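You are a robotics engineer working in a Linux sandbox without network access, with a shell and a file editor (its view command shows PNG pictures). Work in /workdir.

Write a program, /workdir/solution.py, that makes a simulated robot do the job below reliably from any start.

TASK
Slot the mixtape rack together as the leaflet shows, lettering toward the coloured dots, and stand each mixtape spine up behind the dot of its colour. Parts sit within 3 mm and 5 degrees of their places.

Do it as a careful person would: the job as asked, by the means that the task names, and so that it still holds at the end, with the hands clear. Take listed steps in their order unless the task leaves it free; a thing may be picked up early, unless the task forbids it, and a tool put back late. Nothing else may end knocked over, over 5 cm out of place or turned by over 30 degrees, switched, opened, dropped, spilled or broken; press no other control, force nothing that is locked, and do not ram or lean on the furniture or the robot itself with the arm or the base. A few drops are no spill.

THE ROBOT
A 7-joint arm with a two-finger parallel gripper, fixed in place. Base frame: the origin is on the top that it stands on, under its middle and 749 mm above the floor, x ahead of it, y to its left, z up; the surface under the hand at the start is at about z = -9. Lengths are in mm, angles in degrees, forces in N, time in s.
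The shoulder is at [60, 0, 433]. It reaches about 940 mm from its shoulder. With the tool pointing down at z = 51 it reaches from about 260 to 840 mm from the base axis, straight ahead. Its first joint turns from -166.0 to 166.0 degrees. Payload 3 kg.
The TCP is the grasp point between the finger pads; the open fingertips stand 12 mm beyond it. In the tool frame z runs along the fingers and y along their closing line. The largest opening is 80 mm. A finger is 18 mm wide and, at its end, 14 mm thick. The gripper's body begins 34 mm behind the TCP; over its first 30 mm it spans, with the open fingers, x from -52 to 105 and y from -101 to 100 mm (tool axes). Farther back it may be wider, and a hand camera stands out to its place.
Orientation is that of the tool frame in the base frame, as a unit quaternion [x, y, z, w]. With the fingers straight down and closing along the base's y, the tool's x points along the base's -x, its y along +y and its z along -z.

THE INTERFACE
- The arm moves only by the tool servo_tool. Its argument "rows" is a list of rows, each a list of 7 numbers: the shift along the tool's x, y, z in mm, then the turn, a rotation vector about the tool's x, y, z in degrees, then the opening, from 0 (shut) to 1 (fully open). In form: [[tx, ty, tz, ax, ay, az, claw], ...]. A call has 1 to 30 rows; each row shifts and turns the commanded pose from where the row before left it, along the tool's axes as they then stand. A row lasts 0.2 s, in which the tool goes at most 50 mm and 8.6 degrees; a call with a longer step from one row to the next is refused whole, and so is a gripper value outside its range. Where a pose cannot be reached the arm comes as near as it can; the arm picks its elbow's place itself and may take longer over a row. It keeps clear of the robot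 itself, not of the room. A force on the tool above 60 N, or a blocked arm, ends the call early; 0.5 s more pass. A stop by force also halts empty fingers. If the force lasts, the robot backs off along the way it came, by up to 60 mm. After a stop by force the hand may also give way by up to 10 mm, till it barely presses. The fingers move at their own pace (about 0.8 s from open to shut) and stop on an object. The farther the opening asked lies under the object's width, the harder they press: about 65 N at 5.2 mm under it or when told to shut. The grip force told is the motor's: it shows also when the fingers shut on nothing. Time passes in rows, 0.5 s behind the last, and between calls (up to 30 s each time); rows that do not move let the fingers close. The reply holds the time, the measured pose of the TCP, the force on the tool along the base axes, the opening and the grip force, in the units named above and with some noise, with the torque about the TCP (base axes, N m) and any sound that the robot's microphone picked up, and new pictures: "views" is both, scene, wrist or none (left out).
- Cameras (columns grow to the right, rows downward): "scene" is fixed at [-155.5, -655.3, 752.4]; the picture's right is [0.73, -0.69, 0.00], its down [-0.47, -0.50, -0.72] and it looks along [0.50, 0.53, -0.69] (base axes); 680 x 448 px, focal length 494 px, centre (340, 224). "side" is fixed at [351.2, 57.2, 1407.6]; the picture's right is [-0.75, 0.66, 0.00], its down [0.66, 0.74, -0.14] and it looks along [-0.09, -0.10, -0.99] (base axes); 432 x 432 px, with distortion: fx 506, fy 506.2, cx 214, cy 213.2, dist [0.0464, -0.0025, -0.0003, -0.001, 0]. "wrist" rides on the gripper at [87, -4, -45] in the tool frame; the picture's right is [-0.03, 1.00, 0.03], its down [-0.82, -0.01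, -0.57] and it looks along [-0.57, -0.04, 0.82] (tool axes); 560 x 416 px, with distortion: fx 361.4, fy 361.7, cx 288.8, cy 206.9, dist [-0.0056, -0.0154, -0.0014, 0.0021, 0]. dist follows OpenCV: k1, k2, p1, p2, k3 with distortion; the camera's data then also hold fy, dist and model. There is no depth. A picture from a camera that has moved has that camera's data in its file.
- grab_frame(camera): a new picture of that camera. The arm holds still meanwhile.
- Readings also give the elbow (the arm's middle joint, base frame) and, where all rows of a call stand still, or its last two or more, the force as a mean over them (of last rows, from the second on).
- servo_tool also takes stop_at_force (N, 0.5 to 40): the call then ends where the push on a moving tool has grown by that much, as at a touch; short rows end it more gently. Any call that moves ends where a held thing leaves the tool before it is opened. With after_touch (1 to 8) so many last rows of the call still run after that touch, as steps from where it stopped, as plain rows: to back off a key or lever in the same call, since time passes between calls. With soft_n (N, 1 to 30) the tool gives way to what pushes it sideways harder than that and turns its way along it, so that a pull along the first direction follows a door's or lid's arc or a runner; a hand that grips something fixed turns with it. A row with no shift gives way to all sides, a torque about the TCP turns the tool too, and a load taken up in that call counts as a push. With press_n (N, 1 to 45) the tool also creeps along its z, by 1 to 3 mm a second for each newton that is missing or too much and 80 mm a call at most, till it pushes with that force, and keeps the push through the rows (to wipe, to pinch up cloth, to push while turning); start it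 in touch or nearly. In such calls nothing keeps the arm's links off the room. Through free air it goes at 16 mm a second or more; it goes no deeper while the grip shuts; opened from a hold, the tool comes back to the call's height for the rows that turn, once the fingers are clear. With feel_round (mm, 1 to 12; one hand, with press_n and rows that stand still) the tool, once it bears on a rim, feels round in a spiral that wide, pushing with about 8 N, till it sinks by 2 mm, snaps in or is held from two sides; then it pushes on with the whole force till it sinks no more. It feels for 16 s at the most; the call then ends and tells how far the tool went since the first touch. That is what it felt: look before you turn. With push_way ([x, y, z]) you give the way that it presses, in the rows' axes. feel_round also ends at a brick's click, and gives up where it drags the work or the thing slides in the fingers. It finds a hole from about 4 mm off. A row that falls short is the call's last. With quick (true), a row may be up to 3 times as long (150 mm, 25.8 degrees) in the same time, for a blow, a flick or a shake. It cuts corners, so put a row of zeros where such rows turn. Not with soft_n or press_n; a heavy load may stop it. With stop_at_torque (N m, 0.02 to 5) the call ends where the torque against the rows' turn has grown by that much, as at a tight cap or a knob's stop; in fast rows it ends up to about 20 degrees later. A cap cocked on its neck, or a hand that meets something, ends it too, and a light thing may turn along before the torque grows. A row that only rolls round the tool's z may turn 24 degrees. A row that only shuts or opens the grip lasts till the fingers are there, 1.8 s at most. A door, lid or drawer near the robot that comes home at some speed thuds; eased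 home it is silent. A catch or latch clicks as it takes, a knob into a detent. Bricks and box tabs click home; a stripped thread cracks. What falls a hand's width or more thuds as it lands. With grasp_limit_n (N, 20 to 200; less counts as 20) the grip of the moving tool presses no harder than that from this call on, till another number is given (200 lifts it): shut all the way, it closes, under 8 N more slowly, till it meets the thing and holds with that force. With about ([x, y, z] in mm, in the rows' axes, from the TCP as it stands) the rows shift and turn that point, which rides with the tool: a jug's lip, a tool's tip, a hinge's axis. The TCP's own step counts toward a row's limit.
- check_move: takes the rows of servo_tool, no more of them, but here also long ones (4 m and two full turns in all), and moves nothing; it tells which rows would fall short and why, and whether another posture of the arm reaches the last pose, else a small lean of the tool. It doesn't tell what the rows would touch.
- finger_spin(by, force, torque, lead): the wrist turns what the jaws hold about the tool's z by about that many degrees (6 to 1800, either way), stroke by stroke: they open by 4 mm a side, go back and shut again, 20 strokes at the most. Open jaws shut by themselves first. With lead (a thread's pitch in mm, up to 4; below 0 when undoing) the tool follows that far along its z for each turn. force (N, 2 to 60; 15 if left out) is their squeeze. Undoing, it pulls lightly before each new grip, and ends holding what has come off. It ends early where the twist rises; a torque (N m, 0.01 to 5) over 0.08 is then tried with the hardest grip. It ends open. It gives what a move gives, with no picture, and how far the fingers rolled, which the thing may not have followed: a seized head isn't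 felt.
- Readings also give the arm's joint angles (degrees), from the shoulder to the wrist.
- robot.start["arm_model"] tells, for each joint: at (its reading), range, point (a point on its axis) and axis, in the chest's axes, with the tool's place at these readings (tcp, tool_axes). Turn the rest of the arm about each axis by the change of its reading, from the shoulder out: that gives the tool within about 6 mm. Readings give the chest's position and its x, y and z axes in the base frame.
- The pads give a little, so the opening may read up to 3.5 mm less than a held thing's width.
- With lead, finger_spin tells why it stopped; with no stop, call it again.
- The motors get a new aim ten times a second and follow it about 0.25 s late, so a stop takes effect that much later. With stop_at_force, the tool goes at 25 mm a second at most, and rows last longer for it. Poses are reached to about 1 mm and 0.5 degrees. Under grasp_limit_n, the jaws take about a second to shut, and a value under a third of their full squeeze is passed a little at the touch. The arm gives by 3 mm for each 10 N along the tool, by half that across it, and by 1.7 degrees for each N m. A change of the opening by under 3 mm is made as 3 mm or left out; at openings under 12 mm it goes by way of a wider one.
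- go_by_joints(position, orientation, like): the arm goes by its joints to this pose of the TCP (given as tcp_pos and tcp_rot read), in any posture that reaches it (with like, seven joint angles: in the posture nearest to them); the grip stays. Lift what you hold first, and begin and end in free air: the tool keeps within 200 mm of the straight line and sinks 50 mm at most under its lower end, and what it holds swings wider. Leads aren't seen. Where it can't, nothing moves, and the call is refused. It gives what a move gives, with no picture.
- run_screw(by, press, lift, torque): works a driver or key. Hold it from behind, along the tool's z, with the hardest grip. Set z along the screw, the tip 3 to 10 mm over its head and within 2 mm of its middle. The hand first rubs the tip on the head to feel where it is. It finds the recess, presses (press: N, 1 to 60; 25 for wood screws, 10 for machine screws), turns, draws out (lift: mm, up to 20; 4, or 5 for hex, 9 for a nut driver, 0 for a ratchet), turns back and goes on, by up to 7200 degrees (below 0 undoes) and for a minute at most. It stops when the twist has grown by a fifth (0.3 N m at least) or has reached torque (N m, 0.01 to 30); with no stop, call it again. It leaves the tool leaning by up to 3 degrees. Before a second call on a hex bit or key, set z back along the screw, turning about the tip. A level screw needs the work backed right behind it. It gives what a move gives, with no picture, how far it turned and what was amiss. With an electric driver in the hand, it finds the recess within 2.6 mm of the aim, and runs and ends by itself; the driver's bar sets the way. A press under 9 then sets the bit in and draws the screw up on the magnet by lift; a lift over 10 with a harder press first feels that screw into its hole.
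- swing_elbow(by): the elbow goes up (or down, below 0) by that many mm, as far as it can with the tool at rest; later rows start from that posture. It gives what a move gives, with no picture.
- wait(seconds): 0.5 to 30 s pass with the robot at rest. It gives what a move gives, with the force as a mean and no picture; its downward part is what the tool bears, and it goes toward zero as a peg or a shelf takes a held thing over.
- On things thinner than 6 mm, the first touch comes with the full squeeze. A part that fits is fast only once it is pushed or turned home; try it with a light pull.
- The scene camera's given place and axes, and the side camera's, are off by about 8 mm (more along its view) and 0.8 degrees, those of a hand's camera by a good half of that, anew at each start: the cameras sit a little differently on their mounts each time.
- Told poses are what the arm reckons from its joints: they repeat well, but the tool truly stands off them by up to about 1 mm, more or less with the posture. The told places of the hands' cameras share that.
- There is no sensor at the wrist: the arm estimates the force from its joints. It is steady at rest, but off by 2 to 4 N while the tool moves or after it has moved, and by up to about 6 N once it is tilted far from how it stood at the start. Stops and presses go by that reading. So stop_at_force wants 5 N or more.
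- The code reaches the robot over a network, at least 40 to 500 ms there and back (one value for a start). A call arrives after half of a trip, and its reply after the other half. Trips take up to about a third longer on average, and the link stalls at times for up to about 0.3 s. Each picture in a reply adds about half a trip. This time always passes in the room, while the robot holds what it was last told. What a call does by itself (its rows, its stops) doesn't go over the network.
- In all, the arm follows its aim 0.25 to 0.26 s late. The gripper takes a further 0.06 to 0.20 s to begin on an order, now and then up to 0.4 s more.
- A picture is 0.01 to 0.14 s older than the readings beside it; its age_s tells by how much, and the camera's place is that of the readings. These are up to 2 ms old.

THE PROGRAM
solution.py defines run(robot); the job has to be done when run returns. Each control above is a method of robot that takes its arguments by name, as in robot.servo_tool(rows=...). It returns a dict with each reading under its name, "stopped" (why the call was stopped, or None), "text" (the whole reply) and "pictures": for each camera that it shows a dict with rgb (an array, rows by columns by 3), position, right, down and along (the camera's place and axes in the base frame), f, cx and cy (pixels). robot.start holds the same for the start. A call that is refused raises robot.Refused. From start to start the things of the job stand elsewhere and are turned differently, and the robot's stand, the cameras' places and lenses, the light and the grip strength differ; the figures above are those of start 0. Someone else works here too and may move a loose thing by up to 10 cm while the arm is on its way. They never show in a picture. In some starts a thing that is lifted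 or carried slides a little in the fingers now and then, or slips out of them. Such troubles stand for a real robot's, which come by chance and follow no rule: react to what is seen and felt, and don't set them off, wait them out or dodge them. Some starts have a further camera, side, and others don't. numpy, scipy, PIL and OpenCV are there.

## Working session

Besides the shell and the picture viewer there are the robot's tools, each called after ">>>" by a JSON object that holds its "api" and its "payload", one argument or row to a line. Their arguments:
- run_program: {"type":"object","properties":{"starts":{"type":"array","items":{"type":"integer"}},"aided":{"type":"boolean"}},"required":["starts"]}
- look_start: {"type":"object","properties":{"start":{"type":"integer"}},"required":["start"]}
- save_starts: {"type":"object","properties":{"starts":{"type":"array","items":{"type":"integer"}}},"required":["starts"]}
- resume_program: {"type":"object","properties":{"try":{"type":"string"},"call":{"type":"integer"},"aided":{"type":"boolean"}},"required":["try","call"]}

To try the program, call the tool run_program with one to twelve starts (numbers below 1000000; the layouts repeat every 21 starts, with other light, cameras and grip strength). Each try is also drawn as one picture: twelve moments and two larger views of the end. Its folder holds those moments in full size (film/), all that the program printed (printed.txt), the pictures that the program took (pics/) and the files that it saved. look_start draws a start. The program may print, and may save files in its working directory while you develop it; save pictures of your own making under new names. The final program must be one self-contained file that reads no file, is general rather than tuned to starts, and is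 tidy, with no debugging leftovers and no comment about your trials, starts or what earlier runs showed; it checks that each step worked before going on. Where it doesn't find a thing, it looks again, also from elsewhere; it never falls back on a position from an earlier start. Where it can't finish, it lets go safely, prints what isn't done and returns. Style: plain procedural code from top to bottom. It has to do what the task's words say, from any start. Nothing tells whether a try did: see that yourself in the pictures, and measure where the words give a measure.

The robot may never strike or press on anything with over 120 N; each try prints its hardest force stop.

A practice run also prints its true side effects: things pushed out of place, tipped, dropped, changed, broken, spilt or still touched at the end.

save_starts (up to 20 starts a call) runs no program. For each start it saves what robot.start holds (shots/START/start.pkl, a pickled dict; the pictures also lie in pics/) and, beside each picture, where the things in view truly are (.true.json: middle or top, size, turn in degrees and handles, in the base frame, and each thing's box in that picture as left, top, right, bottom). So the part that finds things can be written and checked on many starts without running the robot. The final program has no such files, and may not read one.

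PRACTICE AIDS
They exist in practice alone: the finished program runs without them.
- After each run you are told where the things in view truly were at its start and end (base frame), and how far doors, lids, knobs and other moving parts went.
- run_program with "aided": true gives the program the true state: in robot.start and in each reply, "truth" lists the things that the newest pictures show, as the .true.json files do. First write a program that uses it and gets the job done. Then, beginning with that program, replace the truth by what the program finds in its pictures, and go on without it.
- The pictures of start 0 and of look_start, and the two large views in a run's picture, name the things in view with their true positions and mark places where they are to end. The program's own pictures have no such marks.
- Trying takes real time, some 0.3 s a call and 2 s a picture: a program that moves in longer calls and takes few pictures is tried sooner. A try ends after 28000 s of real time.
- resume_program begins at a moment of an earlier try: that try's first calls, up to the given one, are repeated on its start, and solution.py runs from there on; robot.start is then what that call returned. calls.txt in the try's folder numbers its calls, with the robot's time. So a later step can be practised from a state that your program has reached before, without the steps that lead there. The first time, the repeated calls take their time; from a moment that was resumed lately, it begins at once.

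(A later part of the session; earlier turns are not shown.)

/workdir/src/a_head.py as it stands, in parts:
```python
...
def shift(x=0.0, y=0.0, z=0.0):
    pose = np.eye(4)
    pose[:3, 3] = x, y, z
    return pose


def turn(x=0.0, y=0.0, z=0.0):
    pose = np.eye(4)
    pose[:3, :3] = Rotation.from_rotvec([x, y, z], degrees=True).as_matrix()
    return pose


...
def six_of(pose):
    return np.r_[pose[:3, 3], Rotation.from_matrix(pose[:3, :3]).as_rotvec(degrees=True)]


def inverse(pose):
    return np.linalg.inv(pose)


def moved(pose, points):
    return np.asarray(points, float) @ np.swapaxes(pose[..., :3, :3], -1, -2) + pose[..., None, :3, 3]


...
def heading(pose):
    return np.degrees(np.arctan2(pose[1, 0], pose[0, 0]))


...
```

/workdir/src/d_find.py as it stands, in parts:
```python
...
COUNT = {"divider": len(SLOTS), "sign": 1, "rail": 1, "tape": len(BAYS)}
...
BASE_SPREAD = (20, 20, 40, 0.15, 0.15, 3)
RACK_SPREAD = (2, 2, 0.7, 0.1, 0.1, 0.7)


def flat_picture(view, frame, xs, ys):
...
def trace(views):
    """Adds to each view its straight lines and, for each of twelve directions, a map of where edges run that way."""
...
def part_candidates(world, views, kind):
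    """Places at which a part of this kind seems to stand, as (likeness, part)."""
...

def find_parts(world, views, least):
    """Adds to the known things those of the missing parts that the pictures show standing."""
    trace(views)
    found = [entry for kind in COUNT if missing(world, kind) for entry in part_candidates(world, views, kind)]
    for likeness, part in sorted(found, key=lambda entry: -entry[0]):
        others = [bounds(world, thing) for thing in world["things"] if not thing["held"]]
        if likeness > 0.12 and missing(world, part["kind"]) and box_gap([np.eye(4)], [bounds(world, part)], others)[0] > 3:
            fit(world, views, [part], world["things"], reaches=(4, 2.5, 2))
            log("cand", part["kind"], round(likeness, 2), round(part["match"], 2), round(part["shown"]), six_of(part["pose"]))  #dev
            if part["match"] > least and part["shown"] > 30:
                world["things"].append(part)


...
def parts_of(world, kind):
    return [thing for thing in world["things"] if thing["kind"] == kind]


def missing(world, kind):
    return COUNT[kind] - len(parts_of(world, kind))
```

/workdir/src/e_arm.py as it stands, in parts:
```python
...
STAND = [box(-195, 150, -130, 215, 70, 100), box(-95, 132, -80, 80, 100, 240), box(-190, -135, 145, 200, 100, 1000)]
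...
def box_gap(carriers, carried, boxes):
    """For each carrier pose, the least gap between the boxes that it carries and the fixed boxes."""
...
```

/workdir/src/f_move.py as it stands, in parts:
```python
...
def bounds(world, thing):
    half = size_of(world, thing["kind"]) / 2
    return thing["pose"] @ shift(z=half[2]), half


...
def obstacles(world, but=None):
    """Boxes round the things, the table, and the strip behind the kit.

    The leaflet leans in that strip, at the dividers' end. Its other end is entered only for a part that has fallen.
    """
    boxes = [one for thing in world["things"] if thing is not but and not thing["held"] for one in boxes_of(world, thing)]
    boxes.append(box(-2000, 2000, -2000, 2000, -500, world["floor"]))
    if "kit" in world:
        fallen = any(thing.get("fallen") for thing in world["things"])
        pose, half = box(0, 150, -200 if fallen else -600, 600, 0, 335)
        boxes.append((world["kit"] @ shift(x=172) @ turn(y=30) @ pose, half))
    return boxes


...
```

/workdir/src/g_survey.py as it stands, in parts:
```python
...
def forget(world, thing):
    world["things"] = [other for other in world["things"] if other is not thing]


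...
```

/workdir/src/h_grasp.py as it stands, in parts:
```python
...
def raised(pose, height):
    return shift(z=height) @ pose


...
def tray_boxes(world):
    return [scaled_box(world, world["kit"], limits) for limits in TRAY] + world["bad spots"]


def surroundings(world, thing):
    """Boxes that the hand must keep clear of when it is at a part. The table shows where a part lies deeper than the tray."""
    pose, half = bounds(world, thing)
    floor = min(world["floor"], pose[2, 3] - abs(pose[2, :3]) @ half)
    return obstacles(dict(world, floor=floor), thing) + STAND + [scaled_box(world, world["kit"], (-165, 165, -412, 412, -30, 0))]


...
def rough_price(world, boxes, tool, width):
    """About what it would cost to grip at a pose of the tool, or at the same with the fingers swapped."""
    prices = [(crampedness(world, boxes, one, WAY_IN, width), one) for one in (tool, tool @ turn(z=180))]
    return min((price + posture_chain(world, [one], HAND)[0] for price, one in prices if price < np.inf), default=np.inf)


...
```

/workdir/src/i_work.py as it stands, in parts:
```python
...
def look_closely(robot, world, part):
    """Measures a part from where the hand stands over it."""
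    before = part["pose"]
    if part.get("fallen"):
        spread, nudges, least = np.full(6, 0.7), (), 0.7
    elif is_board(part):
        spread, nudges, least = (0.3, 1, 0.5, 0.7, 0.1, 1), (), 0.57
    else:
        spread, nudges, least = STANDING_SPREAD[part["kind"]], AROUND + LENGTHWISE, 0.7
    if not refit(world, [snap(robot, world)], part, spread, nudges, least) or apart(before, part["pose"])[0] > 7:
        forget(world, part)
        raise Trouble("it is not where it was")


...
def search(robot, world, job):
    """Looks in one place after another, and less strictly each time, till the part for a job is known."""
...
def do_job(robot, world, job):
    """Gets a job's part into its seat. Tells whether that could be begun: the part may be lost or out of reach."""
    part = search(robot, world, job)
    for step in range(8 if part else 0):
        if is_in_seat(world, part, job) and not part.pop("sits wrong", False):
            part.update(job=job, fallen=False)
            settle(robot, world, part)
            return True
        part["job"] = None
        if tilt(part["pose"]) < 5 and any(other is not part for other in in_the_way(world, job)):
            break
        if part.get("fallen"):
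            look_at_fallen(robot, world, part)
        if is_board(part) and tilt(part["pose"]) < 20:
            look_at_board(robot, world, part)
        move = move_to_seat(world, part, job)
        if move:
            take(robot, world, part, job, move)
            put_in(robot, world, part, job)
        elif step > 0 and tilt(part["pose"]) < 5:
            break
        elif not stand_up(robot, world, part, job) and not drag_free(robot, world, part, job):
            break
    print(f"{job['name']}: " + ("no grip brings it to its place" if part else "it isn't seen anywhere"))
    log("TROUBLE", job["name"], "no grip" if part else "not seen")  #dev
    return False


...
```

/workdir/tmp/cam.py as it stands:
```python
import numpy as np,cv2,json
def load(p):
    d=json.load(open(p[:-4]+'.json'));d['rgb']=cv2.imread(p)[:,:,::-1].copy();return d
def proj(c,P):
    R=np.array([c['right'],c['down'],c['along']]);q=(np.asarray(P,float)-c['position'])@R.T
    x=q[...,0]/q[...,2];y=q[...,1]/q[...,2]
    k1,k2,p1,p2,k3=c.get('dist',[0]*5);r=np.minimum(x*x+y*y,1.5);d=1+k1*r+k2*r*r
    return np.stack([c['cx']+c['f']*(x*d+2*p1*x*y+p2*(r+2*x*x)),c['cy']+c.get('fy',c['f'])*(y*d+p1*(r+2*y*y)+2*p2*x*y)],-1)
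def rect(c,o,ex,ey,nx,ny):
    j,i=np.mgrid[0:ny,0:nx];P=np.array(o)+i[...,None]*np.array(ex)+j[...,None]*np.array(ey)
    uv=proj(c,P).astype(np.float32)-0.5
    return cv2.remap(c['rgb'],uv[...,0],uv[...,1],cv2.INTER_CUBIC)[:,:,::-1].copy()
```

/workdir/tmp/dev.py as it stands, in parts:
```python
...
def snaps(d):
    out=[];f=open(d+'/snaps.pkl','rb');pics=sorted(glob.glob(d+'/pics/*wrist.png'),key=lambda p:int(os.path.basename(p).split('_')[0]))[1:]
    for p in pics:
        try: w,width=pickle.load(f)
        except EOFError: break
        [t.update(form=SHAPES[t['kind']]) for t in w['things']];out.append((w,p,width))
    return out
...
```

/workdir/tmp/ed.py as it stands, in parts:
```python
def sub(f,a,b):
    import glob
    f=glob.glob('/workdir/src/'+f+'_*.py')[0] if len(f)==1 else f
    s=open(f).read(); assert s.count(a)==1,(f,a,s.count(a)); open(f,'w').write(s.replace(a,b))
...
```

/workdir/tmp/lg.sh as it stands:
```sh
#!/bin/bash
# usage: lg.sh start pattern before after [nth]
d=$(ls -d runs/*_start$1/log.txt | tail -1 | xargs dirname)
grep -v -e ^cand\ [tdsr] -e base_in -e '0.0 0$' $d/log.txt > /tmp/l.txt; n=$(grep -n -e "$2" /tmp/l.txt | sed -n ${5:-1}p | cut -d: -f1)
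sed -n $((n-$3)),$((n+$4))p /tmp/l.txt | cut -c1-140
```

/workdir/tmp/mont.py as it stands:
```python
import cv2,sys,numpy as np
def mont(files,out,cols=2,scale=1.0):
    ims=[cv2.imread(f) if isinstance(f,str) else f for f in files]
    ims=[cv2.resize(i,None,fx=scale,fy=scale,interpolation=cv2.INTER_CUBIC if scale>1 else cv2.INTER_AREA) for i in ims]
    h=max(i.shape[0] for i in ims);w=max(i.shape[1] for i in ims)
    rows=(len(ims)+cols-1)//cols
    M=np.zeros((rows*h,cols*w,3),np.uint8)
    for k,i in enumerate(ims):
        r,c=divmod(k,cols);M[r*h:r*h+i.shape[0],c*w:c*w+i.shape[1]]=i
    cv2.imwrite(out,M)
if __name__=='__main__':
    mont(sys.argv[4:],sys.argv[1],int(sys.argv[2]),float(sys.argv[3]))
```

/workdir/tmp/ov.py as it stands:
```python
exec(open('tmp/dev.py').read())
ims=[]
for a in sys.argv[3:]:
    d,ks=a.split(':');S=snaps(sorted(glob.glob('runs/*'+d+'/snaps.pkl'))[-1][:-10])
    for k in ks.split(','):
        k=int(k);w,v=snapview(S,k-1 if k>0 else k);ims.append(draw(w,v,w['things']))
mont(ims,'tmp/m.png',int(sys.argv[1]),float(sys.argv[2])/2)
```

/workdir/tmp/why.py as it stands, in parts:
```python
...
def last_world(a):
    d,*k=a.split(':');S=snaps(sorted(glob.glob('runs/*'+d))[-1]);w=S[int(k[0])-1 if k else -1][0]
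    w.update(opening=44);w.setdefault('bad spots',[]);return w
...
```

View /workdir/tmp/m.png

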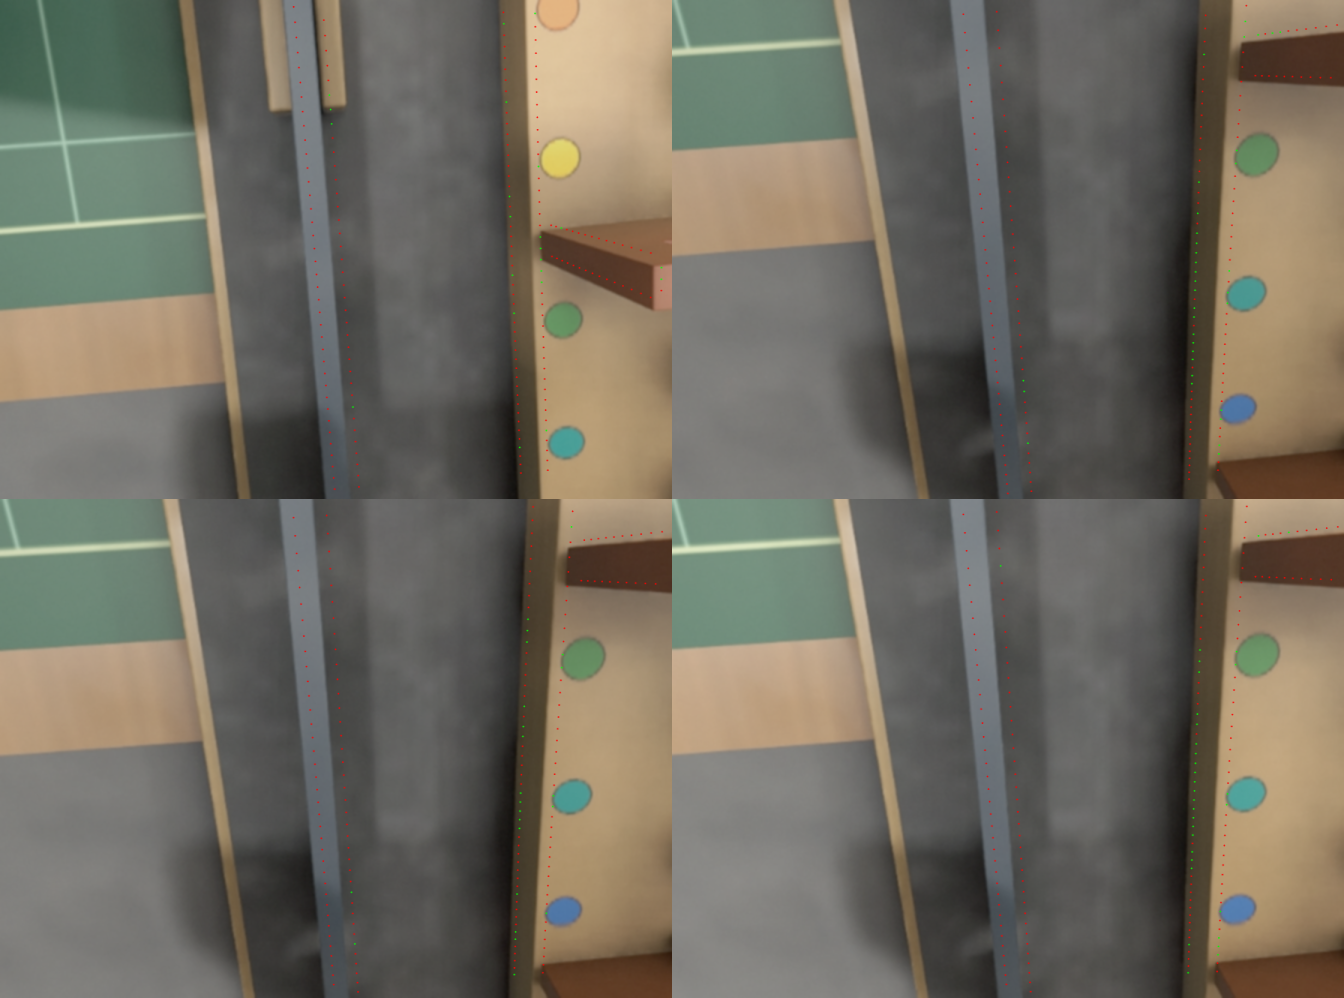

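```bash
cd /workdir && tmp/lg.sh 72 'dot 5 it doesn' 26 3; echo ......; tmp/lg.sh 72 'dot 7 it is not' 22 3
```

```text
 snap 120 t 1325.3
  refit base  [-0.2 0.0 0.1 -0.1 -0.1 -0.0] 0.84 248
  refit tape  [1.1 0.2 0.1 0.0 0.1 0.0] 0.97 23
  misfit [1.1 0.1 0.2 1.1 0.2 0.0]
take tape [28.0 0.0 64.8 -0.0 -170.0 -0.0] -0.0 1 8 7.4
 snap 121 t 1334.2
  refit tape  [-0.5 -1.2 0.7 -0.0 0.1 0.0] 0.96 14
  width 16.7 16.9 [3.2, 1.8, 1.6]
  lifted [1.7, 3.1, -3.8] 16.7 None
 snap 122 t 1361.6
  refit tape held [0.0 -0.3 -0.1 0.0 0.2 0.0] 0.97 5
  true [-1.2 0.0 -0.4] 0 0.168
  refit base  [-0.1 0.0 -0.5 0.0 0.1 -0.3] 0.96 245
 snap 123 t 1366.2
  refit tape held [0.0 0.0 0.0 -0.0 0.1 -0.0] 0.97 5
  true [-1.5 -0.8 -0.0] 0 1.168
  end [0.2 -0.1 1.0 0.0 0.1 0.1] STOP [2.8, 2.5, 3.8]
 snap 124 t 1388.4
  refit base  [-1.3 0.3 0.4 0.0 0.2 0.3] 0.84 248
  refit tape  [-2.8 -0.1 0.0 0.1 0.0 -0.3] 1.0 14
  misfit [-2.8 0.2 0.0 -2.8 -0.3 -0.0]
 snap 125 t 1394.1
 snap 126 t 1398.7
  refit base  [2.0 0.6 -0.4 0.0 -0.3 0.1] 0.9 1072
  refit tape  [-2.8 -0.8 -0.1 -0.4 0.1 -0.3] 0.96 63
  misfit [-2.8 -0.5 -0.1 -2.8 -1.1 -0.2]
TROUBLE the mixtape for dot 5 it doesn't sit right [310.8 -272.9 258.4 -95.3 144.4 0.0]
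 snap 127 t 1403.4
 snap 128 t 1407.3
 snap 129 t 1415.0
......
  misfit [0.2 0.1 -0.1 0.2 -0.1 0.5]
 snap 139 t 1537.6
 snap 140 t 1541.0
 snap 141 t 1548.8
 snap 142 t 1552.7
  refit tape  [0.3 0.9 -0.1 0.6 -0.1 -0.0] 0.98 120
stand up 12.211 to [109.7 299.3 0.0 -0.0 -0.0 90.0]
take tape [19.7 0.0 71.8 0.0 180.0 0.0] 12.0 15 8 10.2
 snap 143 t 1559.9
  refit tape  [0.4 -0.5 0.7 0.5 0.6 -0.0] 0.92 14
  width 18.2 16.9 [2.1, 3.1, -1.4]
  lifted [3.5, 1.8, -4.2] 18.2 None
  other posture [-4.2 1.1 28.2 162.0 -1.8 17.0 -76.5] [13.6 1.0 10.7 162.1 -0.9 16.8 -77.0]
 snap 144 t 1587.3
  refit tape held [-0.3 0.3 1.3 0.0 -4.1 0.0] 0.87 15
  true [-2.5 -6.2 -0.8] 12 3.168
  set down [0.4 -0.4 -3.1 -0.1 -0.1 0.0] 3.093 STOP [3.4, 0.7, 0.8]
 snap 145 t 1610.9
 snap 146 t 1615.3
 snap 147 t 1619.6
 snap 148 t 1626.9
  refit tape  [1.0 6.1 -1.4 1.1 -0.1 -0.3] 0.47 145
TROUBLE the mixtape for dot 7 it is not where it was [363.2 155.6 225.0 -44.1 -171.6 4.1]
 snap 149 t 1632.5
 snap 150 t 1636.2
 snap 151 t 1640.3
```

```bash
cd /workdir && cat tmp/why.py; cat > tmp/fall.py <<'E'
exec(open('tmp/dev.py').read())
import matplotlib
E
python3 -c "import matplotlib" 2>&1; cat > tmp/top.py <<'E'
# top view of the last world of runs: top.py 031_start54[:snap] ...
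exec(open('tmp/dev.py').read())
ims=[]
for a in sys.argv[2:]:
    d,k=(a+':0').split(':')[:2];S=snaps(sorted(glob.glob('runs/*'+d+'/snaps.pkl'))[-1][:-10]);w=S[int(k)-1][0]
    im=np.full((400,640,3),255,np.uint8);K=inverse(w['kit'])
    px=lambda p:(np.c_[320-p[:,1]*.6,170-p[:,0]*.6]*16).astype(np.int32)
    def bx(b,c,t=1):
        P=moved(K@b[0],np.array(list(itertools.product((-1,1),repeat=3)))*b[1]);cv2.polylines(im,[cv2.convexHull(px(P))],True,c,t,cv2.LINE_AA,4)
    for b in STAND: bx(b,(200,120,0))
    for b in tray_boxes(w): bx(b,(170,170,170))
    for t in w['things']:
        b=bounds(w,t);bx(b,(0,0,255) if t.get('fallen') else (0,0,0),2 if t.get('fallen') else 1)
        if t.get('fallen'): print(d,t['kind'],(K@b[0])[:3,3].round(),'x',(K@b[0])[:3,0],'z',(K@b[0])[:3,2])
    cv2.putText(im,a,(5,15),0,.5,(0,0,0));ims.append(im)
mont(ims,'tmp/m.png',int(sys.argv[1]),0.8)
E
python3 tmp/top.py 3 start54 start81 start82 start84 start72 start78 start83 start85:150 start86 start88
```

```text
import sys;B=sys.argv[1:];sys.argv=['x','tape']
exec(open('tmp/plan2.py').read())
def last_world(a):
    d,*k=a.split(':');S=snaps(sorted(glob.glob('runs/*'+d))[-1]);w=S[int(k[0])-1 if k else -1][0]
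    w.update(opening=44);w.setdefault('bad spots',[]);return w
if __name__=='__main__':
  for a in B:
    w=last_world(a);F=[t for t in w['things'] if t.get('fallen') and not t.get('job')]
    for part in F:
        kind=part['kind'];job=[j for j in mkjobs() if j['kind']==kind and not any(t.get('job') and t['job']['at']==j['at'] for t in parts_of(w,kind))][0]
        if os.environ.get('FAR'):
            for t,y in zip([t for t in parts_of(w,'divider') if t.get('job')],SLOTS[::-1]): t['job']=dict(job,at=(0,y));t['pose']=seats(w,t['job'])[0]
            job=dict(job,at=(0,SLOTS[0]))
        print(a,kind,six_of(inverse(w['kit'])@bounds(w,part)[0])[:3].round(),round(tilt(part['pose'])),recover(w,part,job),flush=True)
Traceback (most recent call last):
  File "<string>", line 1, in <module>
    import matplotlib
ModuleNotFoundError: No module named 'matplotlib'
start82 divider [-61. 137.  19.] x [-0.06  1.   -0.  ] z [-0.84 -0.05 -0.54]
start84 divider [-31. 240.   7.] x [1. 0. 0.] z [-0.    0.85 -0.52]
start72 tape [  64. -231.   19.] x [ 1.   -0.01 -0.  ] z [0.01 1.   0.  ]
start78 tape [ 161. -162.    8.] x [-0.9  -0.43 -0.  ] z [ 0.43 -0.9   0.  ]
start85 tape [  -3. -201.   22.] x [-1.    0.04 -0.03] z [-0.03 -0.94 -0.35]
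start86 tape [ 241. -111.   -2.] x [-0.84 -0.54 -0.  ] z [ 0.54 -0.84  0.01]
start86 tape [  21. -117.   66.] x [ 0.01 -0.66 -0.75] z [-1.   -0.01 -0.  ]
start88 tape [ 167. -267.    7.] x [ 0.99  0.03 -0.17] z [ 0.03 -1.   -0.  ]
```

View /workdir/tmp/m.png

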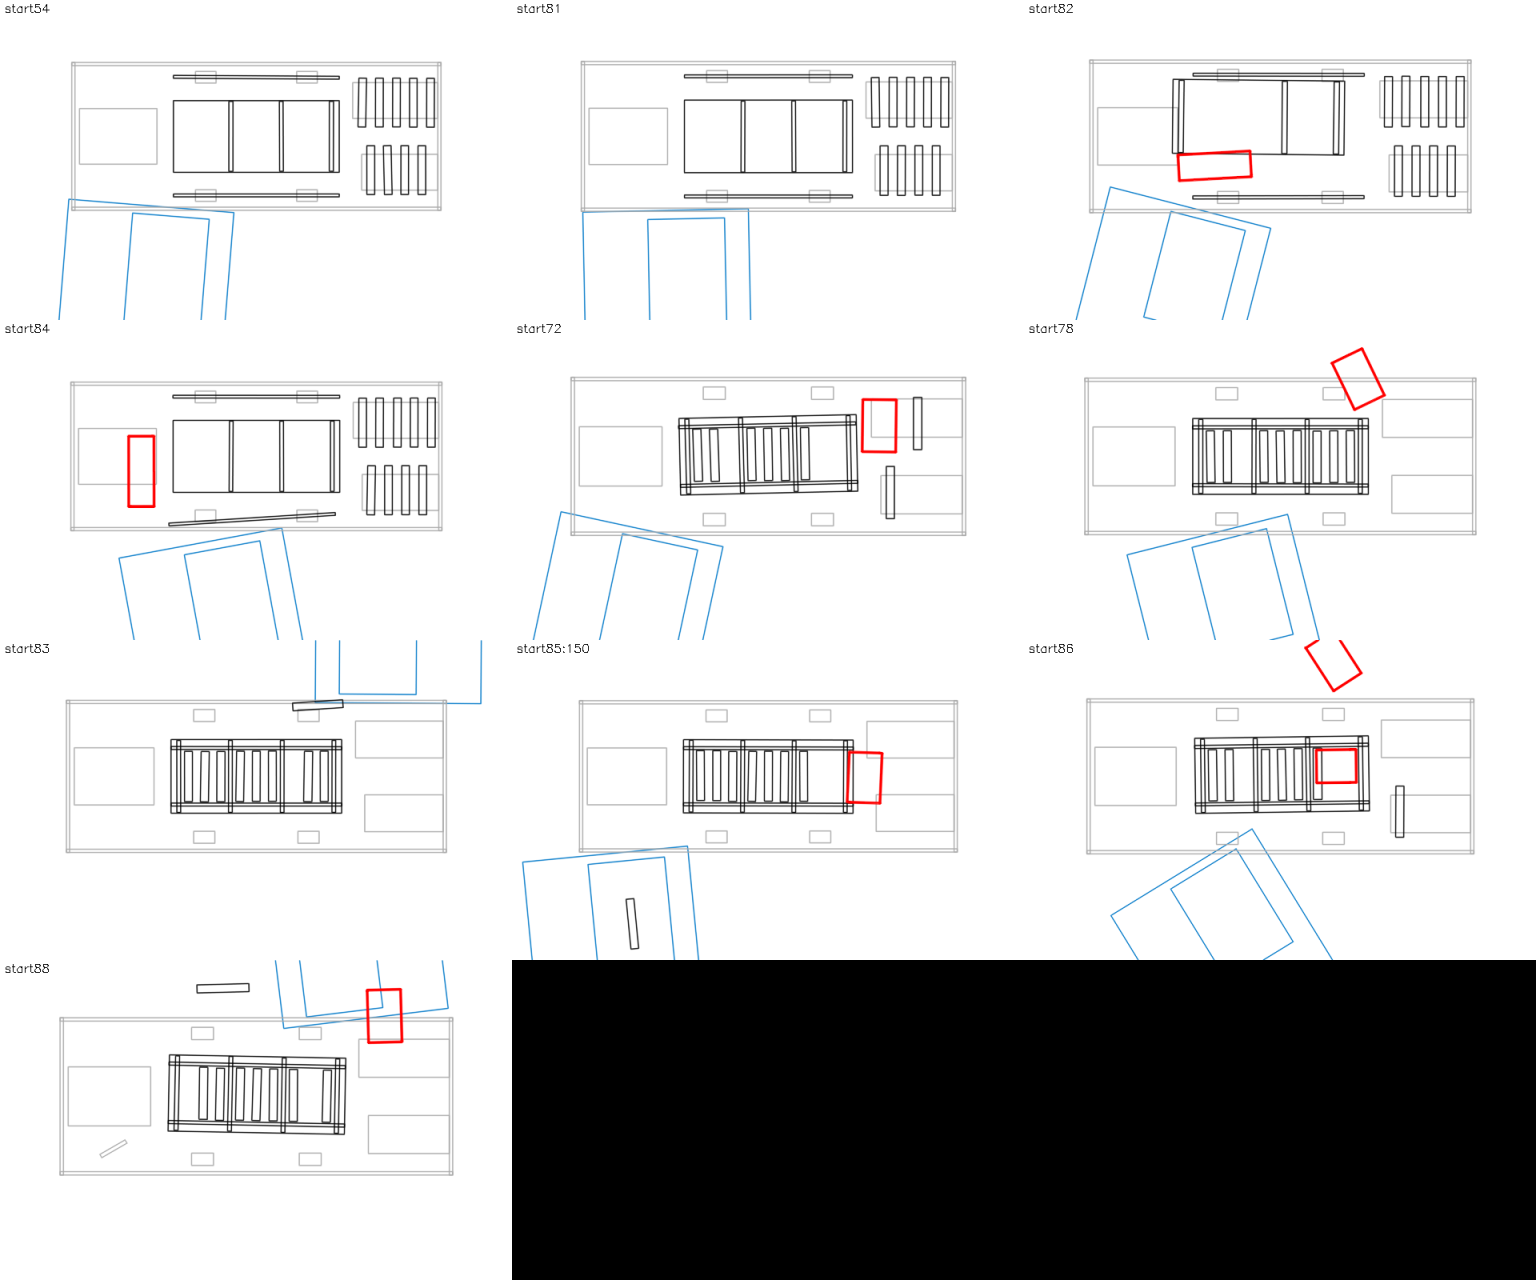

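```bash
cd /workdir && for s in 54 81 84 83; do echo "=== $s"; grep -n -e '!!' -e TROUBLE -e UNKNOWN -e FINAL -e DROP -e 'stand up' -e dragged -e missed runs/031_start$s/log.txt | cut -c1-130 | head -14; done
```

```text
=== 54
121:DROP divider [-5.0 138.6 155.5 -9.0 -5.1 -173.4]
122:  !! 254.2 {'heard': 'thud'} [300.9, -22.4, 208.0]
123:TROUBLE divider 3 the fingers don't hold it [300.9 -22.4 207.9 13.9 -153.4 7.4]
142:UNKNOWN rack divider [290.0, -52.0, 38.0] -177.0 90 [34.0, 42.0]
164:TROUBLE divider 4 no grip
181:FINAL [1.3 0.6 1.1]
182:TROUBLE divider 4 no grip
199:FINAL [1.3 0.6 1.1]
200:TROUBLE divider 4 no grip
217:FINAL [1.3 0.6 1.1]
218:TROUBLE divider 4 no grip
235:FINAL [1.3 0.6 1.1]
=== 81
116:DROP divider [2.6 185.8 153.9 -5.8 -0.9 176.9]
117:  !! 231.6 {'heard': 'thud'} [310.6, 10.0, 206.7]
118:TROUBLE divider 3 the fingers don't hold it [310.5 10.0 206.7 -6.1 -173.4 -1.7]
139:UNKNOWN rack divider [363.0, 26.0, 17.0] 179.0 63 [0.0, 34.0]
159:TROUBLE divider 4 no grip
176:FINAL [1.1 0.4 0.8]
177:TROUBLE divider 4 no grip
194:FINAL [1.1 0.4 0.8]
195:TROUBLE divider 4 no grip
212:FINAL [1.1 0.4 0.8]
213:TROUBLE divider 4 no grip
230:FINAL [1.1 0.4 0.8]
=== 84
116:DROP divider [-0.0 126.3 154.1 -0.5 10.2 171.7]
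117:  !! 236.3 {'heard': 'thud'} [343.4, 20.8, 204.6]
118:TROUBLE divider 3 the fingers don't hold it [343.3 20.8 204.6 -28.1 -167.2 7.7]
175:  dragged [35.7 41.8 -0.0] [35.6 41.5 -13.1] None [-0.1, -1.2, 1.5]
181:TROUBLE divider 4 it is not where it was [338.1 120.0 200.5 -78.4 -144.5 -8.0]
214:  dragged [10.0 54.1 -0.0] [10.0 53.3 -16.8] None [-0.1, -0.8, 1.1]
220:TROUBLE divider 4 it is not where it was [311.8 132.0 197.3 -78.0 -144.6 -7.6]
253:  !! 528.9 {'stopped in row 18': 'the force on the tool passed its limit at 60 N (the readings are from after the stop); the c
254:  dragged [99.0 35.1 -0.0] [67.6 25.1 -15.7] stopped in row 18: the force on the tool passed its limit at 60 N (the readings a
261:TROUBLE divider 4 it is not where it was [369.5 103.7 197.6 -77.9 -144.9 -7.6]
294:  dragged [-35.1 99.0 -0.0] [-34.6 99.5 -32.7] None [0.9, -1.1, 0.3]
300:TROUBLE divider 4 it is not where it was [256.7 195.8 141.5 -83.6 -153.8 -0.0]
334:  dragged [35.7 41.8 -0.0] [36.4 41.8 -14.8] None [0.0, -0.3, 0.7]
340:TROUBLE divider 4 it is not where it was [339.4 120.0 198.8 -78.0 -144.6 -7.5]
=== 83
117:DROP divider [-2.1 268.6 153.8 5.7 -2.8 -6.3]
118:  !! 210.3 {'heard': 'thud'} [318.4, -515.8, 211.5]
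119:TROUBLE divider 3 the fingers don't hold it [318.4 -515.7 211.5 -9.8 -176.9 8.9]
171:stand up 90.158 to [105.7 258.9 74.9 -69.3 -69.3 -69.3]
186:stand up 89.957 to [-105.7 240.2 0.0 0.0 -0.0 90.0]
306:DROP tape [51.8 -251.2 155.9 -0.7 -4.3 -11.5]
307:  !! 771.0 {'heard': 'thud'} [270.5, -4.6, 221.9]
308:TROUBLE the mixtape for dot 7 the fingers don't hold it [270.5 -4.6 221.9 -14.0 -144.7 -4.7]
323:TROUBLE the mixtape for dot 7 no grip
397:DROP tape [51.0 -210.2 157.0 5.7 9.6 -173.3]
398:  !! 1027.1 {'heard': 'thud'} [283.7, -31.2, 222.6]
399:TROUBLE the mixtape for dot 8 the fingers don't hold it [283.6 -31.2 222.5 6.6 -145.8 10.5]
462:FINAL [0.6 0.5 0.4 0.5 0.7 0.6 0.8 0.3 0.2 0.2 0.1 0.8 0.2 0.5]
463:TROUBLE the mixtape for dot 7 no grip
```

```bash
cd /workdir && cat > tmp/th.py <<'E'
exec(open('tmp/dev.py').read())
for a in sys.argv[2:]:
    d,k=(a+':0').split(':')[:2];S=snaps(sorted(glob.glob('runs/*'+d+'/snaps.pkl'))[-1][:-10]);w=S[int(k)-1][0]
    for t in parts_of(w,sys.argv[1]):
        if not t.get('job'): print(d,six_of(inverse(w['kit'])@t['pose']).round(),t['pose'][:3,3].round(),t.get('fallen'),round(t['match'],2),round(t['shown']),'good',round(w['good match'],2))
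E
python3 tmp/th.py divider start54 start81; python3 tmp/th.py tape start83 start85:150 start88 start72;  sed -n 124,143p runs/031_start54/log.txt | cut -c1-120; sed -n 119,140p runs/031_start81/log.txt | grep -e cand -e snap| cut -c1-120;  sed -n 309,323p runs/031_start83/log.txt | grep -e cand -e snap| cut -c1-120
```

```text
start54 [433. 781.  -1.  -1.  -0.  65.] [681. 649.   4.] None 0.81 47 good 0.81
start81 [444. 680.   0.  -0.  -0.  60.] [757. 496.   2.] None 0.86 32 good 0.8
start83 [ 148. -128.   -2.    0.    0.   94.] [ 156. -125.    5.] None 0.91 86 good 0.82
start85 [-307.  283.   61.  180.    9.   -0.] [ 0.  0. 62.] None 0.95 180 good 0.83
start85 [  -2. -169.   34.   -5. -148.  102.] [ 260. -480.   35.] True 0.98 118 good 0.83
start88 [ 167. -232.    7.   90.    9.   -6.] [146.  47.   8.] True 0.97 89 good 0.79
start88 [225.  70.  -2.   0.  -0.  91.] [  52. -246.   -0.] None 0.83 65 good 0.79
start72 [ -75. -254.   -0.    0.    0.  180.] [ 334. -447.    5.] None 0.94 124 good 0.81
start72 [  69. -311.   -1.   -0.   -0.   -0.] [ 487. -473.    5.] None 0.95 120 good 0.81
start72 [  63. -266.   19.  -90.    1.   -1.] [ 472. -429.   24.] True 0.99 125 good 0.81
 snap 21 t 259.9
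 snap 22 t 264.9
 snap 23 t 268.1
 snap 24 t 274.7
  refit base  [0.1 -0.2 0.3 0.1 -0.1 -0.0] 0.86 1417
  refit tape  [-0.0 0.0 0.0 -0.0 0.0 -0.0] 0.0 0
  refit tape  [0.0 0.0 0.0 -0.0 -0.0 0.0] 0.0 0
  refit sign  [0.1 -0.1 -0.1 -0.0 -0.2 -0.0] 0.94 235
  refit tape  [0.0 0.0 0.0 -0.0 -0.0 -0.0] 0.0 0
  refit tape  [0.0 0.0 0.0 0.0 -0.0 0.0] 0.0 0
  refit tape  [0.0 0.0 0.0 -0.0 -0.0 -0.0] 0.0 0
  refit rail  [-0.0 0.7 0.4 6.0 0.0 0.0] 0.94 321
  refit tape  [0.0 0.0 0.0 -0.0 -0.0 -0.0] 0.0 0
  refit tape  [-0.0 0.0 0.0 -0.0 0.0 -0.0] 0.0 0
  refit tape  [0.0 0.0 0.0 -0.0 0.0 -0.0] 0.0 0
  refit divider  [0.1 0.3 0.1 0.2 0.1 0.1] 0.92 288
  refit tape  [0.0 0.0 0.0 -0.0 -0.0 -0.0] 0.0 0
cand divider 0.28 0.81 47 [680.7 649.4 3.8 -0.7 -0.5 69.7]
UNKNOWN rack divider [290.0, -52.0, 38.0] -177.0 90 [34.0, 42.0]
take divider [-7.0 0.0 49.9 177.3 -0.0 31.3] -0.0 1 8 4.5
 snap 19 t 238.3
 snap 20 t 242.9
 snap 21 t 245.4
 snap 22 t 249.2
cand divider 0.18 0.0 0 [503.7 527.5 2.2 0.0 0.0 74.4]
cand divider 0.14 0.42 6 [-158.7 -467.1 2.4 0.2 -0.2 -121.1]
cand divider 0.12 0.86 32 [757.3 495.9 2.1 -0.4 -0.3 59.3]
 snap 70 t 778.7
 snap 71 t 781.8
 snap 72 t 787.4
 snap 73 t 792.1
cand tape 0.41 0.91 86 [155.4 -125.2 5.0 -0.1 0.1 -86.1]
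```

```bash
cd /workdir && cat tmp/ed.py tmp/plan2.py | head -70
```

```text
def sub(f,a,b):
    import glob
    f=glob.glob('/workdir/src/'+f+'_*.py')[0] if len(f)==1 else f
    s=open(f).read(); assert s.count(a)==1,(f,a,s.count(a)); open(f,'w').write(s.replace(a,b))
def between(f,a,b,new):
    import glob
    f=glob.glob('/workdir/src/'+f+'_*.py')[0] if len(f)==1 else f
    s=open(f).read();i=s.index(a);j=s.index(b,i) if b else len(s);open(f,'w').write(s[:i]+new+s[j:])
import sys;A=sys.argv[1:];sys.argv=sys.argv[:1]
exec(open('tmp/plan.py').read())
def recover(w,part,job):
    out=[]
    for _ in range(8):
        t0=time.time()
        move=move_to_seat(w,part,job)
        if move: out.append(sim_move(w,part,move,seats(w,job)[move['goal']])+' SEAT');break
        places=standing_places(w,part)
        move=best_move(w,part,all_grips(w,part),places,[]) if places else None
        if not move and (st:=freeing_stroke(w,part,[])) is not None:
            out.append('DRAG%s'%(st@w['kit'][:3,:2]).round());part['pose']=shift(*st)@part['pose'];continue
        if not move and kind=='tape' and 'DEFER' not in out:
            out.append('DEFER');free=[b for b in BAYS if b!=job['at'][1] and not any(t.get('job') and t['job']['at'][1]==b for t in parts_of(w,'tape'))]
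            for t,b in zip([t for t in parts_of(w,'tape') if t is not part and not t.get('job')],free): t.update(job=job,pose=seats(w,dict(job,at=(0,b)))[0])
            continue
        if not move: out.append('NOGRIP(%d places, %.0fs)'%(len(places),time.time()-t0));break
        pl=places[move['goal']][1];sl=180-tilt(move['from']@move['hold'])
        out.append('[%.0fs span%.0f slant%.0f '%(time.time()-t0,move['span'],sl)+sim_move(w,part,move,pl)+' tilt%.0f at %s]'%(tilt(pl),(inverse(w['kit'])@pl)[:2,3].round()))
    return ' '.join(out)
kind='tape'
if A[0]=='real':
    for w,views in pickle.load(open('tmp/fallen.pkl','rb')):
        w['bad spots']=[];t=w['things'][-1];job=[j for j in mkjobs()[6:] if not any(t.get('job') and t['job']['at']==j['at'] for t in parts_of(w,'tape'))][0]
        print(recover(w,t,job),flush=True)
else:
  kind=A[0]
  for s in map(int,A[1:]):
    w=full_shot(s);jobs=mkjobs();rng=np.random.default_rng(int(os.environ.get('SEED',0))+s)
    for t,b in zip(parts_of(w,'tape'),rng.permutation(9)): t['bay']=BAYS[b]
    n=rng.integers(6,15) if kind=='tape' else rng.integers(4)
    for job in jobs[:n]:
        p=part_for(w,job)
        if p: p.update(job=job,pose=seats(w,job)[0])
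    job=jobs[n];part=part_for(w,job)
    if not part: continue
    L,T,H=size_of(w,kind);home=(inverse(w['kit'])@part['pose'])[:2,3]
    while True:
        x,y=home+rng.normal(0,70,2);z=0 if abs(x)<165 and abs(y)<412 else -9
        part['pose']=w['kit']@shift(x,y,z+T/2)@turn(z=rng.uniform(0,360))@turn(x=90)@shift(z=-H/2)
        if box_gap([np.eye(4)],[bounds(w,part)],tray_boxes(w))[0]<0: part['pose']=raised(part['pose'],10)
        if box_gap([np.eye(4)],[bounds(w,part)],obstacles(dict(w,floor=-99),part))[0]>0: break
    print(s,n,round(x),round(y),part['pose'][:2,3].round(),recover(w,part,job),flush=True)
```

```bash
cd /workdir && sed -i "s/sorted(glob.glob('runs\/\*'+d))\[-1\]/sorted(glob.glob('runs\/*'+d+'\/snaps.pkl'))[-1][:-10]/" tmp/why.py; for s in 85 84 82; do grep -B7 -m1 dragged runs/031_start$s/log.txt | grep snap | tail -1; done; cat > tmp/dr.py <<'E'
import sys;C=sys.argv[1:];sys.argv=['x']
exec(open('tmp/why.py').read())
for a in C:
    w=last_world(a);thing=[t for t in w['things'] if t.get('fallen') and not t.get('job')][-1];world=w
    pose,half=bounds(w,thing);K=inverse(w['kit']);print(a,(K@pose)[:3].round(2).tolist())
    boxes=surroundings(w,thing);tool = shift(*pose[:3, 3] + [0, 0, 14 - half[1]]) @ turn(z=heading(pose)) @ turn(y=180)
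    for angle, distance in itertools.product((0,15,165,180,195,345), (55, 105, 130)):
        stroke = (world["kit"] @ turn(z=angle))[:3, 0] * distance
        way = [shift(*part) for part in np.linspace(0, stroke, 8)]
        gaps, steps = (box_gap(way, [(raised(pose, 2), half)], some) for some in (obstacles(dict(world, floor=-400), thing), tray_boxes(world)))
        print(angle,distance,gaps[0].round(1),gaps.min().round(1),steps[0].round(1),steps.min().round(1),round(rough_price(world, boxes, way[-1] @ tool, 80),1),end=' | ')
    print()
E

```

```text
 snap 159 t 1838.6
 snap 32 t 345.3
 snap 26 t 257.0
```

```bash
cd /workdir && python3 tmp/dr.py start85:159 start84:32 start82:26; python3 tmp/ov.py 3 0.9 start85:158,159 start84:31,32 start82:25,26
```

```text
start85:159 [[-1.0, 0.05, -0.03, -2.34], [0.04, 0.34, -0.94, -200.33], [-0.03, -0.94, -0.34, 21.88]]
0 55 -0.5 -10.1 -4.7 -5.2 inf | 0 105 -0.5 -11.2 -4.7 -6.5 3.8 | 0 130 -0.5 -11.3 -4.7 -6.5 inf | 15 55 -0.5 -15.9 -4.7 -5.1 inf | 15 105 -0.5 -27.7 -4.7 -5.8 inf | 15 130 -0.5 -25.0 -4.7 -5.7 inf | 165 55 -0.5 -14.9 -4.7 -4.7 inf | 165 105 -0.5 -23.3 -4.7 -4.7 4.6 | 165 130 -0.5 -21.4 -4.7 -4.7 0.1 | 180 55 -0.5 -11.4 -4.7 -6.4 inf | 180 105 -0.5 -11.5 -4.7 -6.5 2.8 | 180 130 -0.5 -11.3 -4.7 -6.4 0.1 | 195 55 -0.5 -7.6 -4.7 -6.5 inf | 195 105 -0.5 -7.8 -4.7 -6.5 inf | 195 130 -0.5 -6.9 -4.7 -6.5 0.1 | 345 55 -0.5 -5.0 -4.7 -6.4 inf | 345 105 -0.5 -5.2 -4.7 -6.5 inf | 345 130 -0.5 -4.4 -4.7 -6.5 0.1 | 
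start84:32 [[1.0, -0.0, 0.0, -31.89], [-0.0, -0.53, 0.85, 182.58], [0.0, -0.85, -0.53, 18.23]]
0 55 0.4 0.4 -0.6 -0.7 inf | 0 105 0.4 -16.9 -0.6 -0.7 inf | 0 130 0.4 -16.9 -0.6 -0.8 inf | 15 55 0.4 0.4 -0.6 -13.0 inf | 15 105 0.4 0.4 -0.6 -13.0 inf | 15 130 0.4 0.4 -0.6 -13.0 inf | 165 55 0.4 -8.0 -0.6 -13.0 8.0 | 165 105 0.4 -8.3 -0.6 -13.0 inf | 165 130 0.4 -6.8 -0.6 -13.0 inf | 180 55 0.4 -14.4 -0.6 -0.8 8.0 | 180 105 0.4 -14.4 -0.6 -0.8 inf | 180 130 0.4 -14.4 -0.6 -0.8 inf | 195 55 0.4 -21.9 -0.6 -0.8 8.4 | 195 105 0.4 -28.7 -0.6 -0.8 inf | 195 130 0.4 -31.4 -0.6 -0.8 inf | 345 55 0.4 -7.0 -0.6 -0.6 inf | 345 105 0.4 -21.1 -0.6 -0.6 inf | 345 130 0.4 -39.0 -0.6 -0.8 inf | 
start82:26 [[0.29, 0.0, -0.96, -73.91], [-0.96, -0.0, -0.29, 73.59], [-0.0, 1.0, 0.0, 23.62]]
0 55 -9.9 -9.9 7.5 7.5 inf | 0 105 -9.9 -9.9 7.5 7.5 inf | 0 130 -9.9 -9.9 7.5 7.5 inf | 15 55 -9.9 -9.9 7.5 7.5 inf | 15 105 -9.9 -9.9 7.5 7.5 inf | 15 130 -9.9 -9.9 7.5 7.5 inf | 165 55 -9.9 -12.7 7.5 7.3 inf | 165 105 -9.9 -12.8 7.5 7.1 inf | 165 130 -9.9 -12.8 7.5 7.1 inf | 180 55 -9.9 -12.7 7.5 7.3 inf | 180 105 -9.9 -12.8 7.5 7.2 inf | 180 130 -9.9 -12.8 7.5 7.2 inf | 195 55 -9.9 -12.7 7.5 7.3 inf | 195 105 -9.9 -12.8 7.5 7.2 inf | 195 130 -9.9 -12.8 7.5 7.2 inf | 345 55 -9.9 -9.9 7.5 7.5 inf | 345 105 -9.9 -9.9 7.5 7.5 inf | 345 130 -9.9 -9.9 7.5 7.5 inf | 
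```

View /workdir/tmp/m.png

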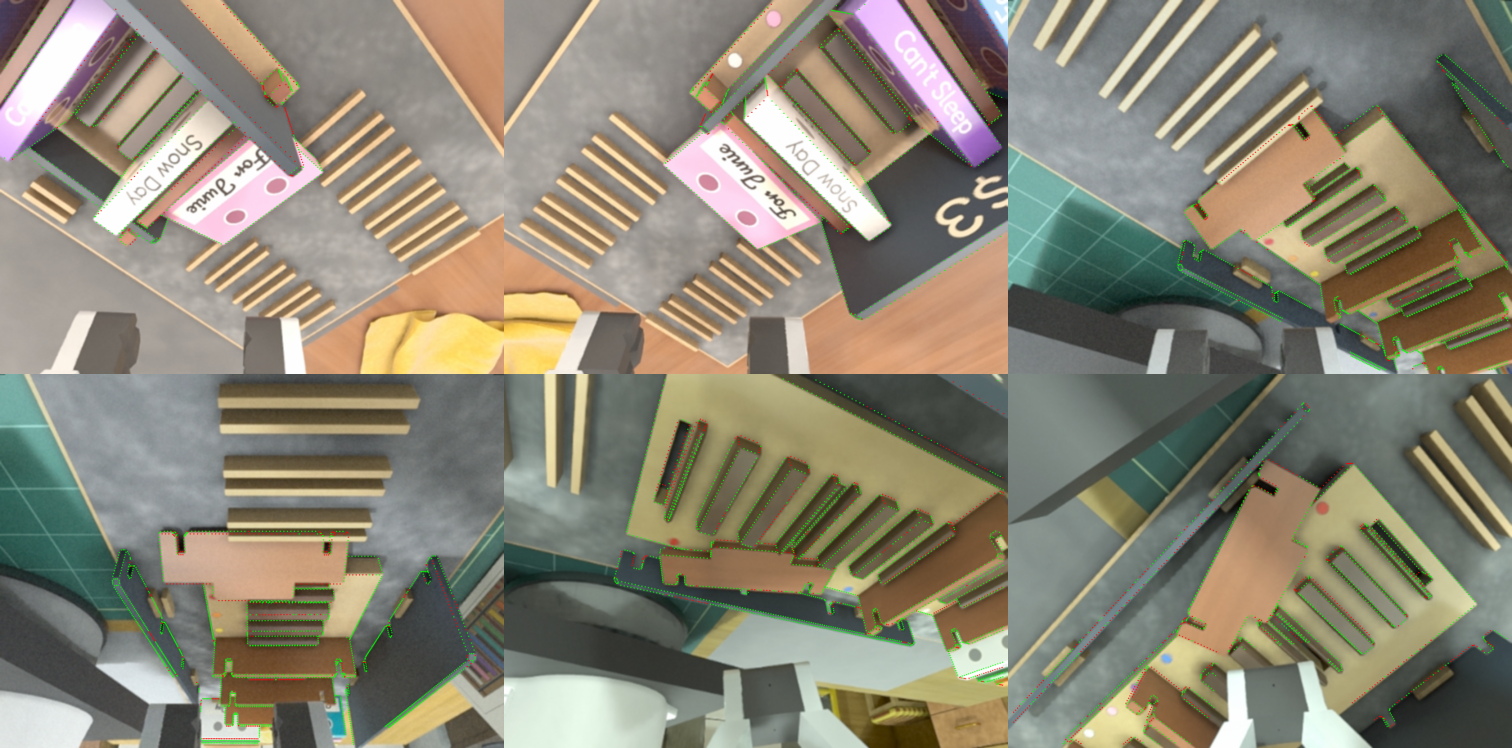

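```bash
cd /workdir && ls -la src | head -14 && ls runs | tail -3
```

```text
total 120
drwxr-xr-x 2 agent agent  4096 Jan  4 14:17 .
drwxr-xr-x 9 agent agent  4096 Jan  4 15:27 ..
-rw-r--r-- 1 agent agent  1544 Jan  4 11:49 a_head.py
-rw-r--r-- 1 agent agent  3359 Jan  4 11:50 b_shapes.py
-rw-r--r-- 1 agent agent 12161 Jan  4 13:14 c_fit.py
-rw-r--r-- 1 agent agent 12478 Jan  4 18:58 d_find.py
-rw-r--r-- 1 agent agent  6453 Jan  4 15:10 e_arm.py
-rw-r--r-- 1 agent agent  9685 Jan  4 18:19 f_move.py
-rw-r--r-- 1 agent agent 15320 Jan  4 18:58 g_survey.py
-rw-r--r-- 1 agent agent 11994 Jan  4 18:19 h_grasp.py
-rw-r--r-- 1 agent agent 26765 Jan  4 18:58 i_work.py
031_start86
031_start88
032_start86
```

```bash
cd /workdir && python3 - <<'E'
exec(open('tmp/ed.py').read())
# 1. plausible places for standing parts
sub('d','''def find_parts(world, views, least):
    """Adds to the known things those of the missing parts that the pictures show standing."""
    trace(views)
    found = [entry for kind in COUNT if missing(world, kind) for entry in part_candidates(world, views, kind)]
''','''def near_tray(world, part):
    """Whether a part is on the tray or close beside it, and not where the leaflet with its drawings leans."""
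    x, y, _ = (inverse(world["kit"]) @ part["pose"])[:3, 3]
    return abs(y) < 520 and -275 < x < (185 if y > LEAFLET_END else 275)


def find_parts(world, views, least, enough=30):
    """Adds to the known things those of the missing parts that the pictures show standing."""
    trace(views)
    found = [entry for kind in COUNT if missing(world, kind) for entry in part_candidates(world, views, kind)
             if near_tray(world, entry[1])]
''')
sub('d','''part["match"] > least and part["shown"] > 30:''','''part["match"] > least and part["shown"] > enough:''')
sub('d','''RACK_SPREAD = (2, 2, 0.7, 0.1, 0.1, 0.7)
''','''RACK_SPREAD = (2, 2, 0.7, 0.1, 0.1, 0.7)
LEAFLET_END = -200
''')
sub('f','''-200 if fallen else -600''','''LEAFLET_END if fallen else -600''')
sub('g','''    find_parts(world, views, least)
    read_tapes(world, views)


def read_tapes''','''    find_parts(world, views, least, 50)
    read_tapes(world, views)


def read_tapes''')
# 2. look afresh for a part that no grip was found for
sub('i','''    part = search(robot, world, job)
    for step in range(8 if part else 0):''','''    forget(world, job.pop("out of reach", None))
    part = search(robot, world, job)
    for step in range(8 if part else 0):''')
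sub('i','''    print(f"{job['name']}: " + ("no grip''','''    job["out of reach"] = part
    print(f"{job['name']}: " + ("no grip''')
# 3. boards
sub('i','''(0.3, 1, 0.5, 0.7, 0.1, 1), (), 0.57''','''(0.3, 1, 0.5, 0.7, 0.1, 1), (shift(y=1.5), shift(y=-1.5)), 0.57''')
E
grep -n "def drag_free" -A18 src/i_work.py | head -5; grep -h dragged runs/0[23]*/log.txt | cut -c1-110
```

```text
273:def drag_free(robot, world, part, job):
274-    """Draws a flat part by a fingertip to where the hand has room for a grip. Tells whether there is such a place."""
275-    stroke = freeing_stroke(world, part, job["failed strokes"])
276-    if stroke is None:
277-        return False
  dragged [-82.7 -64.8 -0.2] [-73.1 -53.9 -2.0] None [14.9, 30.4, 11.5]
  dragged [91.1 92.7 -0.0] [87.9 91.0 -16.3] None [-5.4, -6.1, 6.9]
  dragged [-1.1 130.0 -0.2] [-0.4 129.2 -24.5] None [-0.4, -6.1, 6.5]
  dragged [84.7 62.0 -0.1] [83.7 62.2 -1.8] None [-3.7, -4.5, 6.0]
  dragged [56.9 88.2 0.2] [58.3 88.8 -15.5] None [1.8, -0.3, -0.3]
  dragged [34.9 125.2 0.1] [36.2 118.7 -0.5] None [-4.0, -20.5, 6.7]
  dragged [35.7 41.8 -0.0] [35.6 41.5 -13.1] None [-0.1, -1.2, 1.5]
  dragged [10.0 54.1 -0.0] [10.0 53.3 -16.8] None [-0.1, -0.8, 1.1]
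  dragged [99.0 35.1 -0.0] [67.6 25.1 -15.7] stopped in row 18: the force on the tool passed its limit at 60 N
  dragged [-35.1 99.0 -0.0] [-34.6 99.5 -32.7] None [0.9, -1.1, 0.3]
  dragged [35.7 41.8 -0.0] [36.4 41.8 -14.8] None [0.0, -0.3, 0.7]
  dragged [10.0 54.1 -0.0] [10.3 53.4 -15.4] None [0.1, -1.5, 1.4]
  dragged [99.0 35.1 -0.0] [97.4 35.8 -16.8] None [-4.3, -2.3, 7.7]
  dragged [-35.1 99.0 -0.0] [-35.3 99.1 -25.4] None [1.1, -2.9, 1.4]
  dragged [-98.9 84.4 0.0] [-95.6 84.1 -28.1] None [5.2, -4.1, 8.6]
  dragged [35.7 41.8 -0.0] [36.4 42.5 -10.6] None [1.1, -1.9, 3.0]
  dragged [99.0 35.1 -0.0] [98.4 36.1 -16.4] None [-2.0, -1.4, 11.2]
  dragged [10.0 54.1 -0.0] [11.0 54.4 -11.2] None [-0.8, -0.4, 2.5]
  dragged [-7.7 -79.6 -0.0] [-5.4 -76.8 -30.5] None [3.0, 12.5, 7.5]
  dragged [-61.0 -85.4 -0.0] [-57.2 -81.9 -21.4] None [6.4, 12.5, 8.4]
  dragged [43.5 -95.6 -0.0] [44.0 -93.3 -23.7] None [-3.0, 12.5, 8.1]
  dragged [105.8 -75.6 0.0] [106.1 -74.3 -23.1] None [-5.3, 8.8, 6.1]
  dragged [-7.7 -79.6 -0.0] [-7.3 -76.9 -29.8] None [-0.6, 15.3, 9.4]
  dragged [-61.0 -85.4 -0.0] [-58.9 -83.5 -21.1] None [5.0, 9.4, 5.9]
  dragged [80.0 -2.1 0.0] [80.2 -1.4 -6.4] None [-1.9, -0.3, 3.9]
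```

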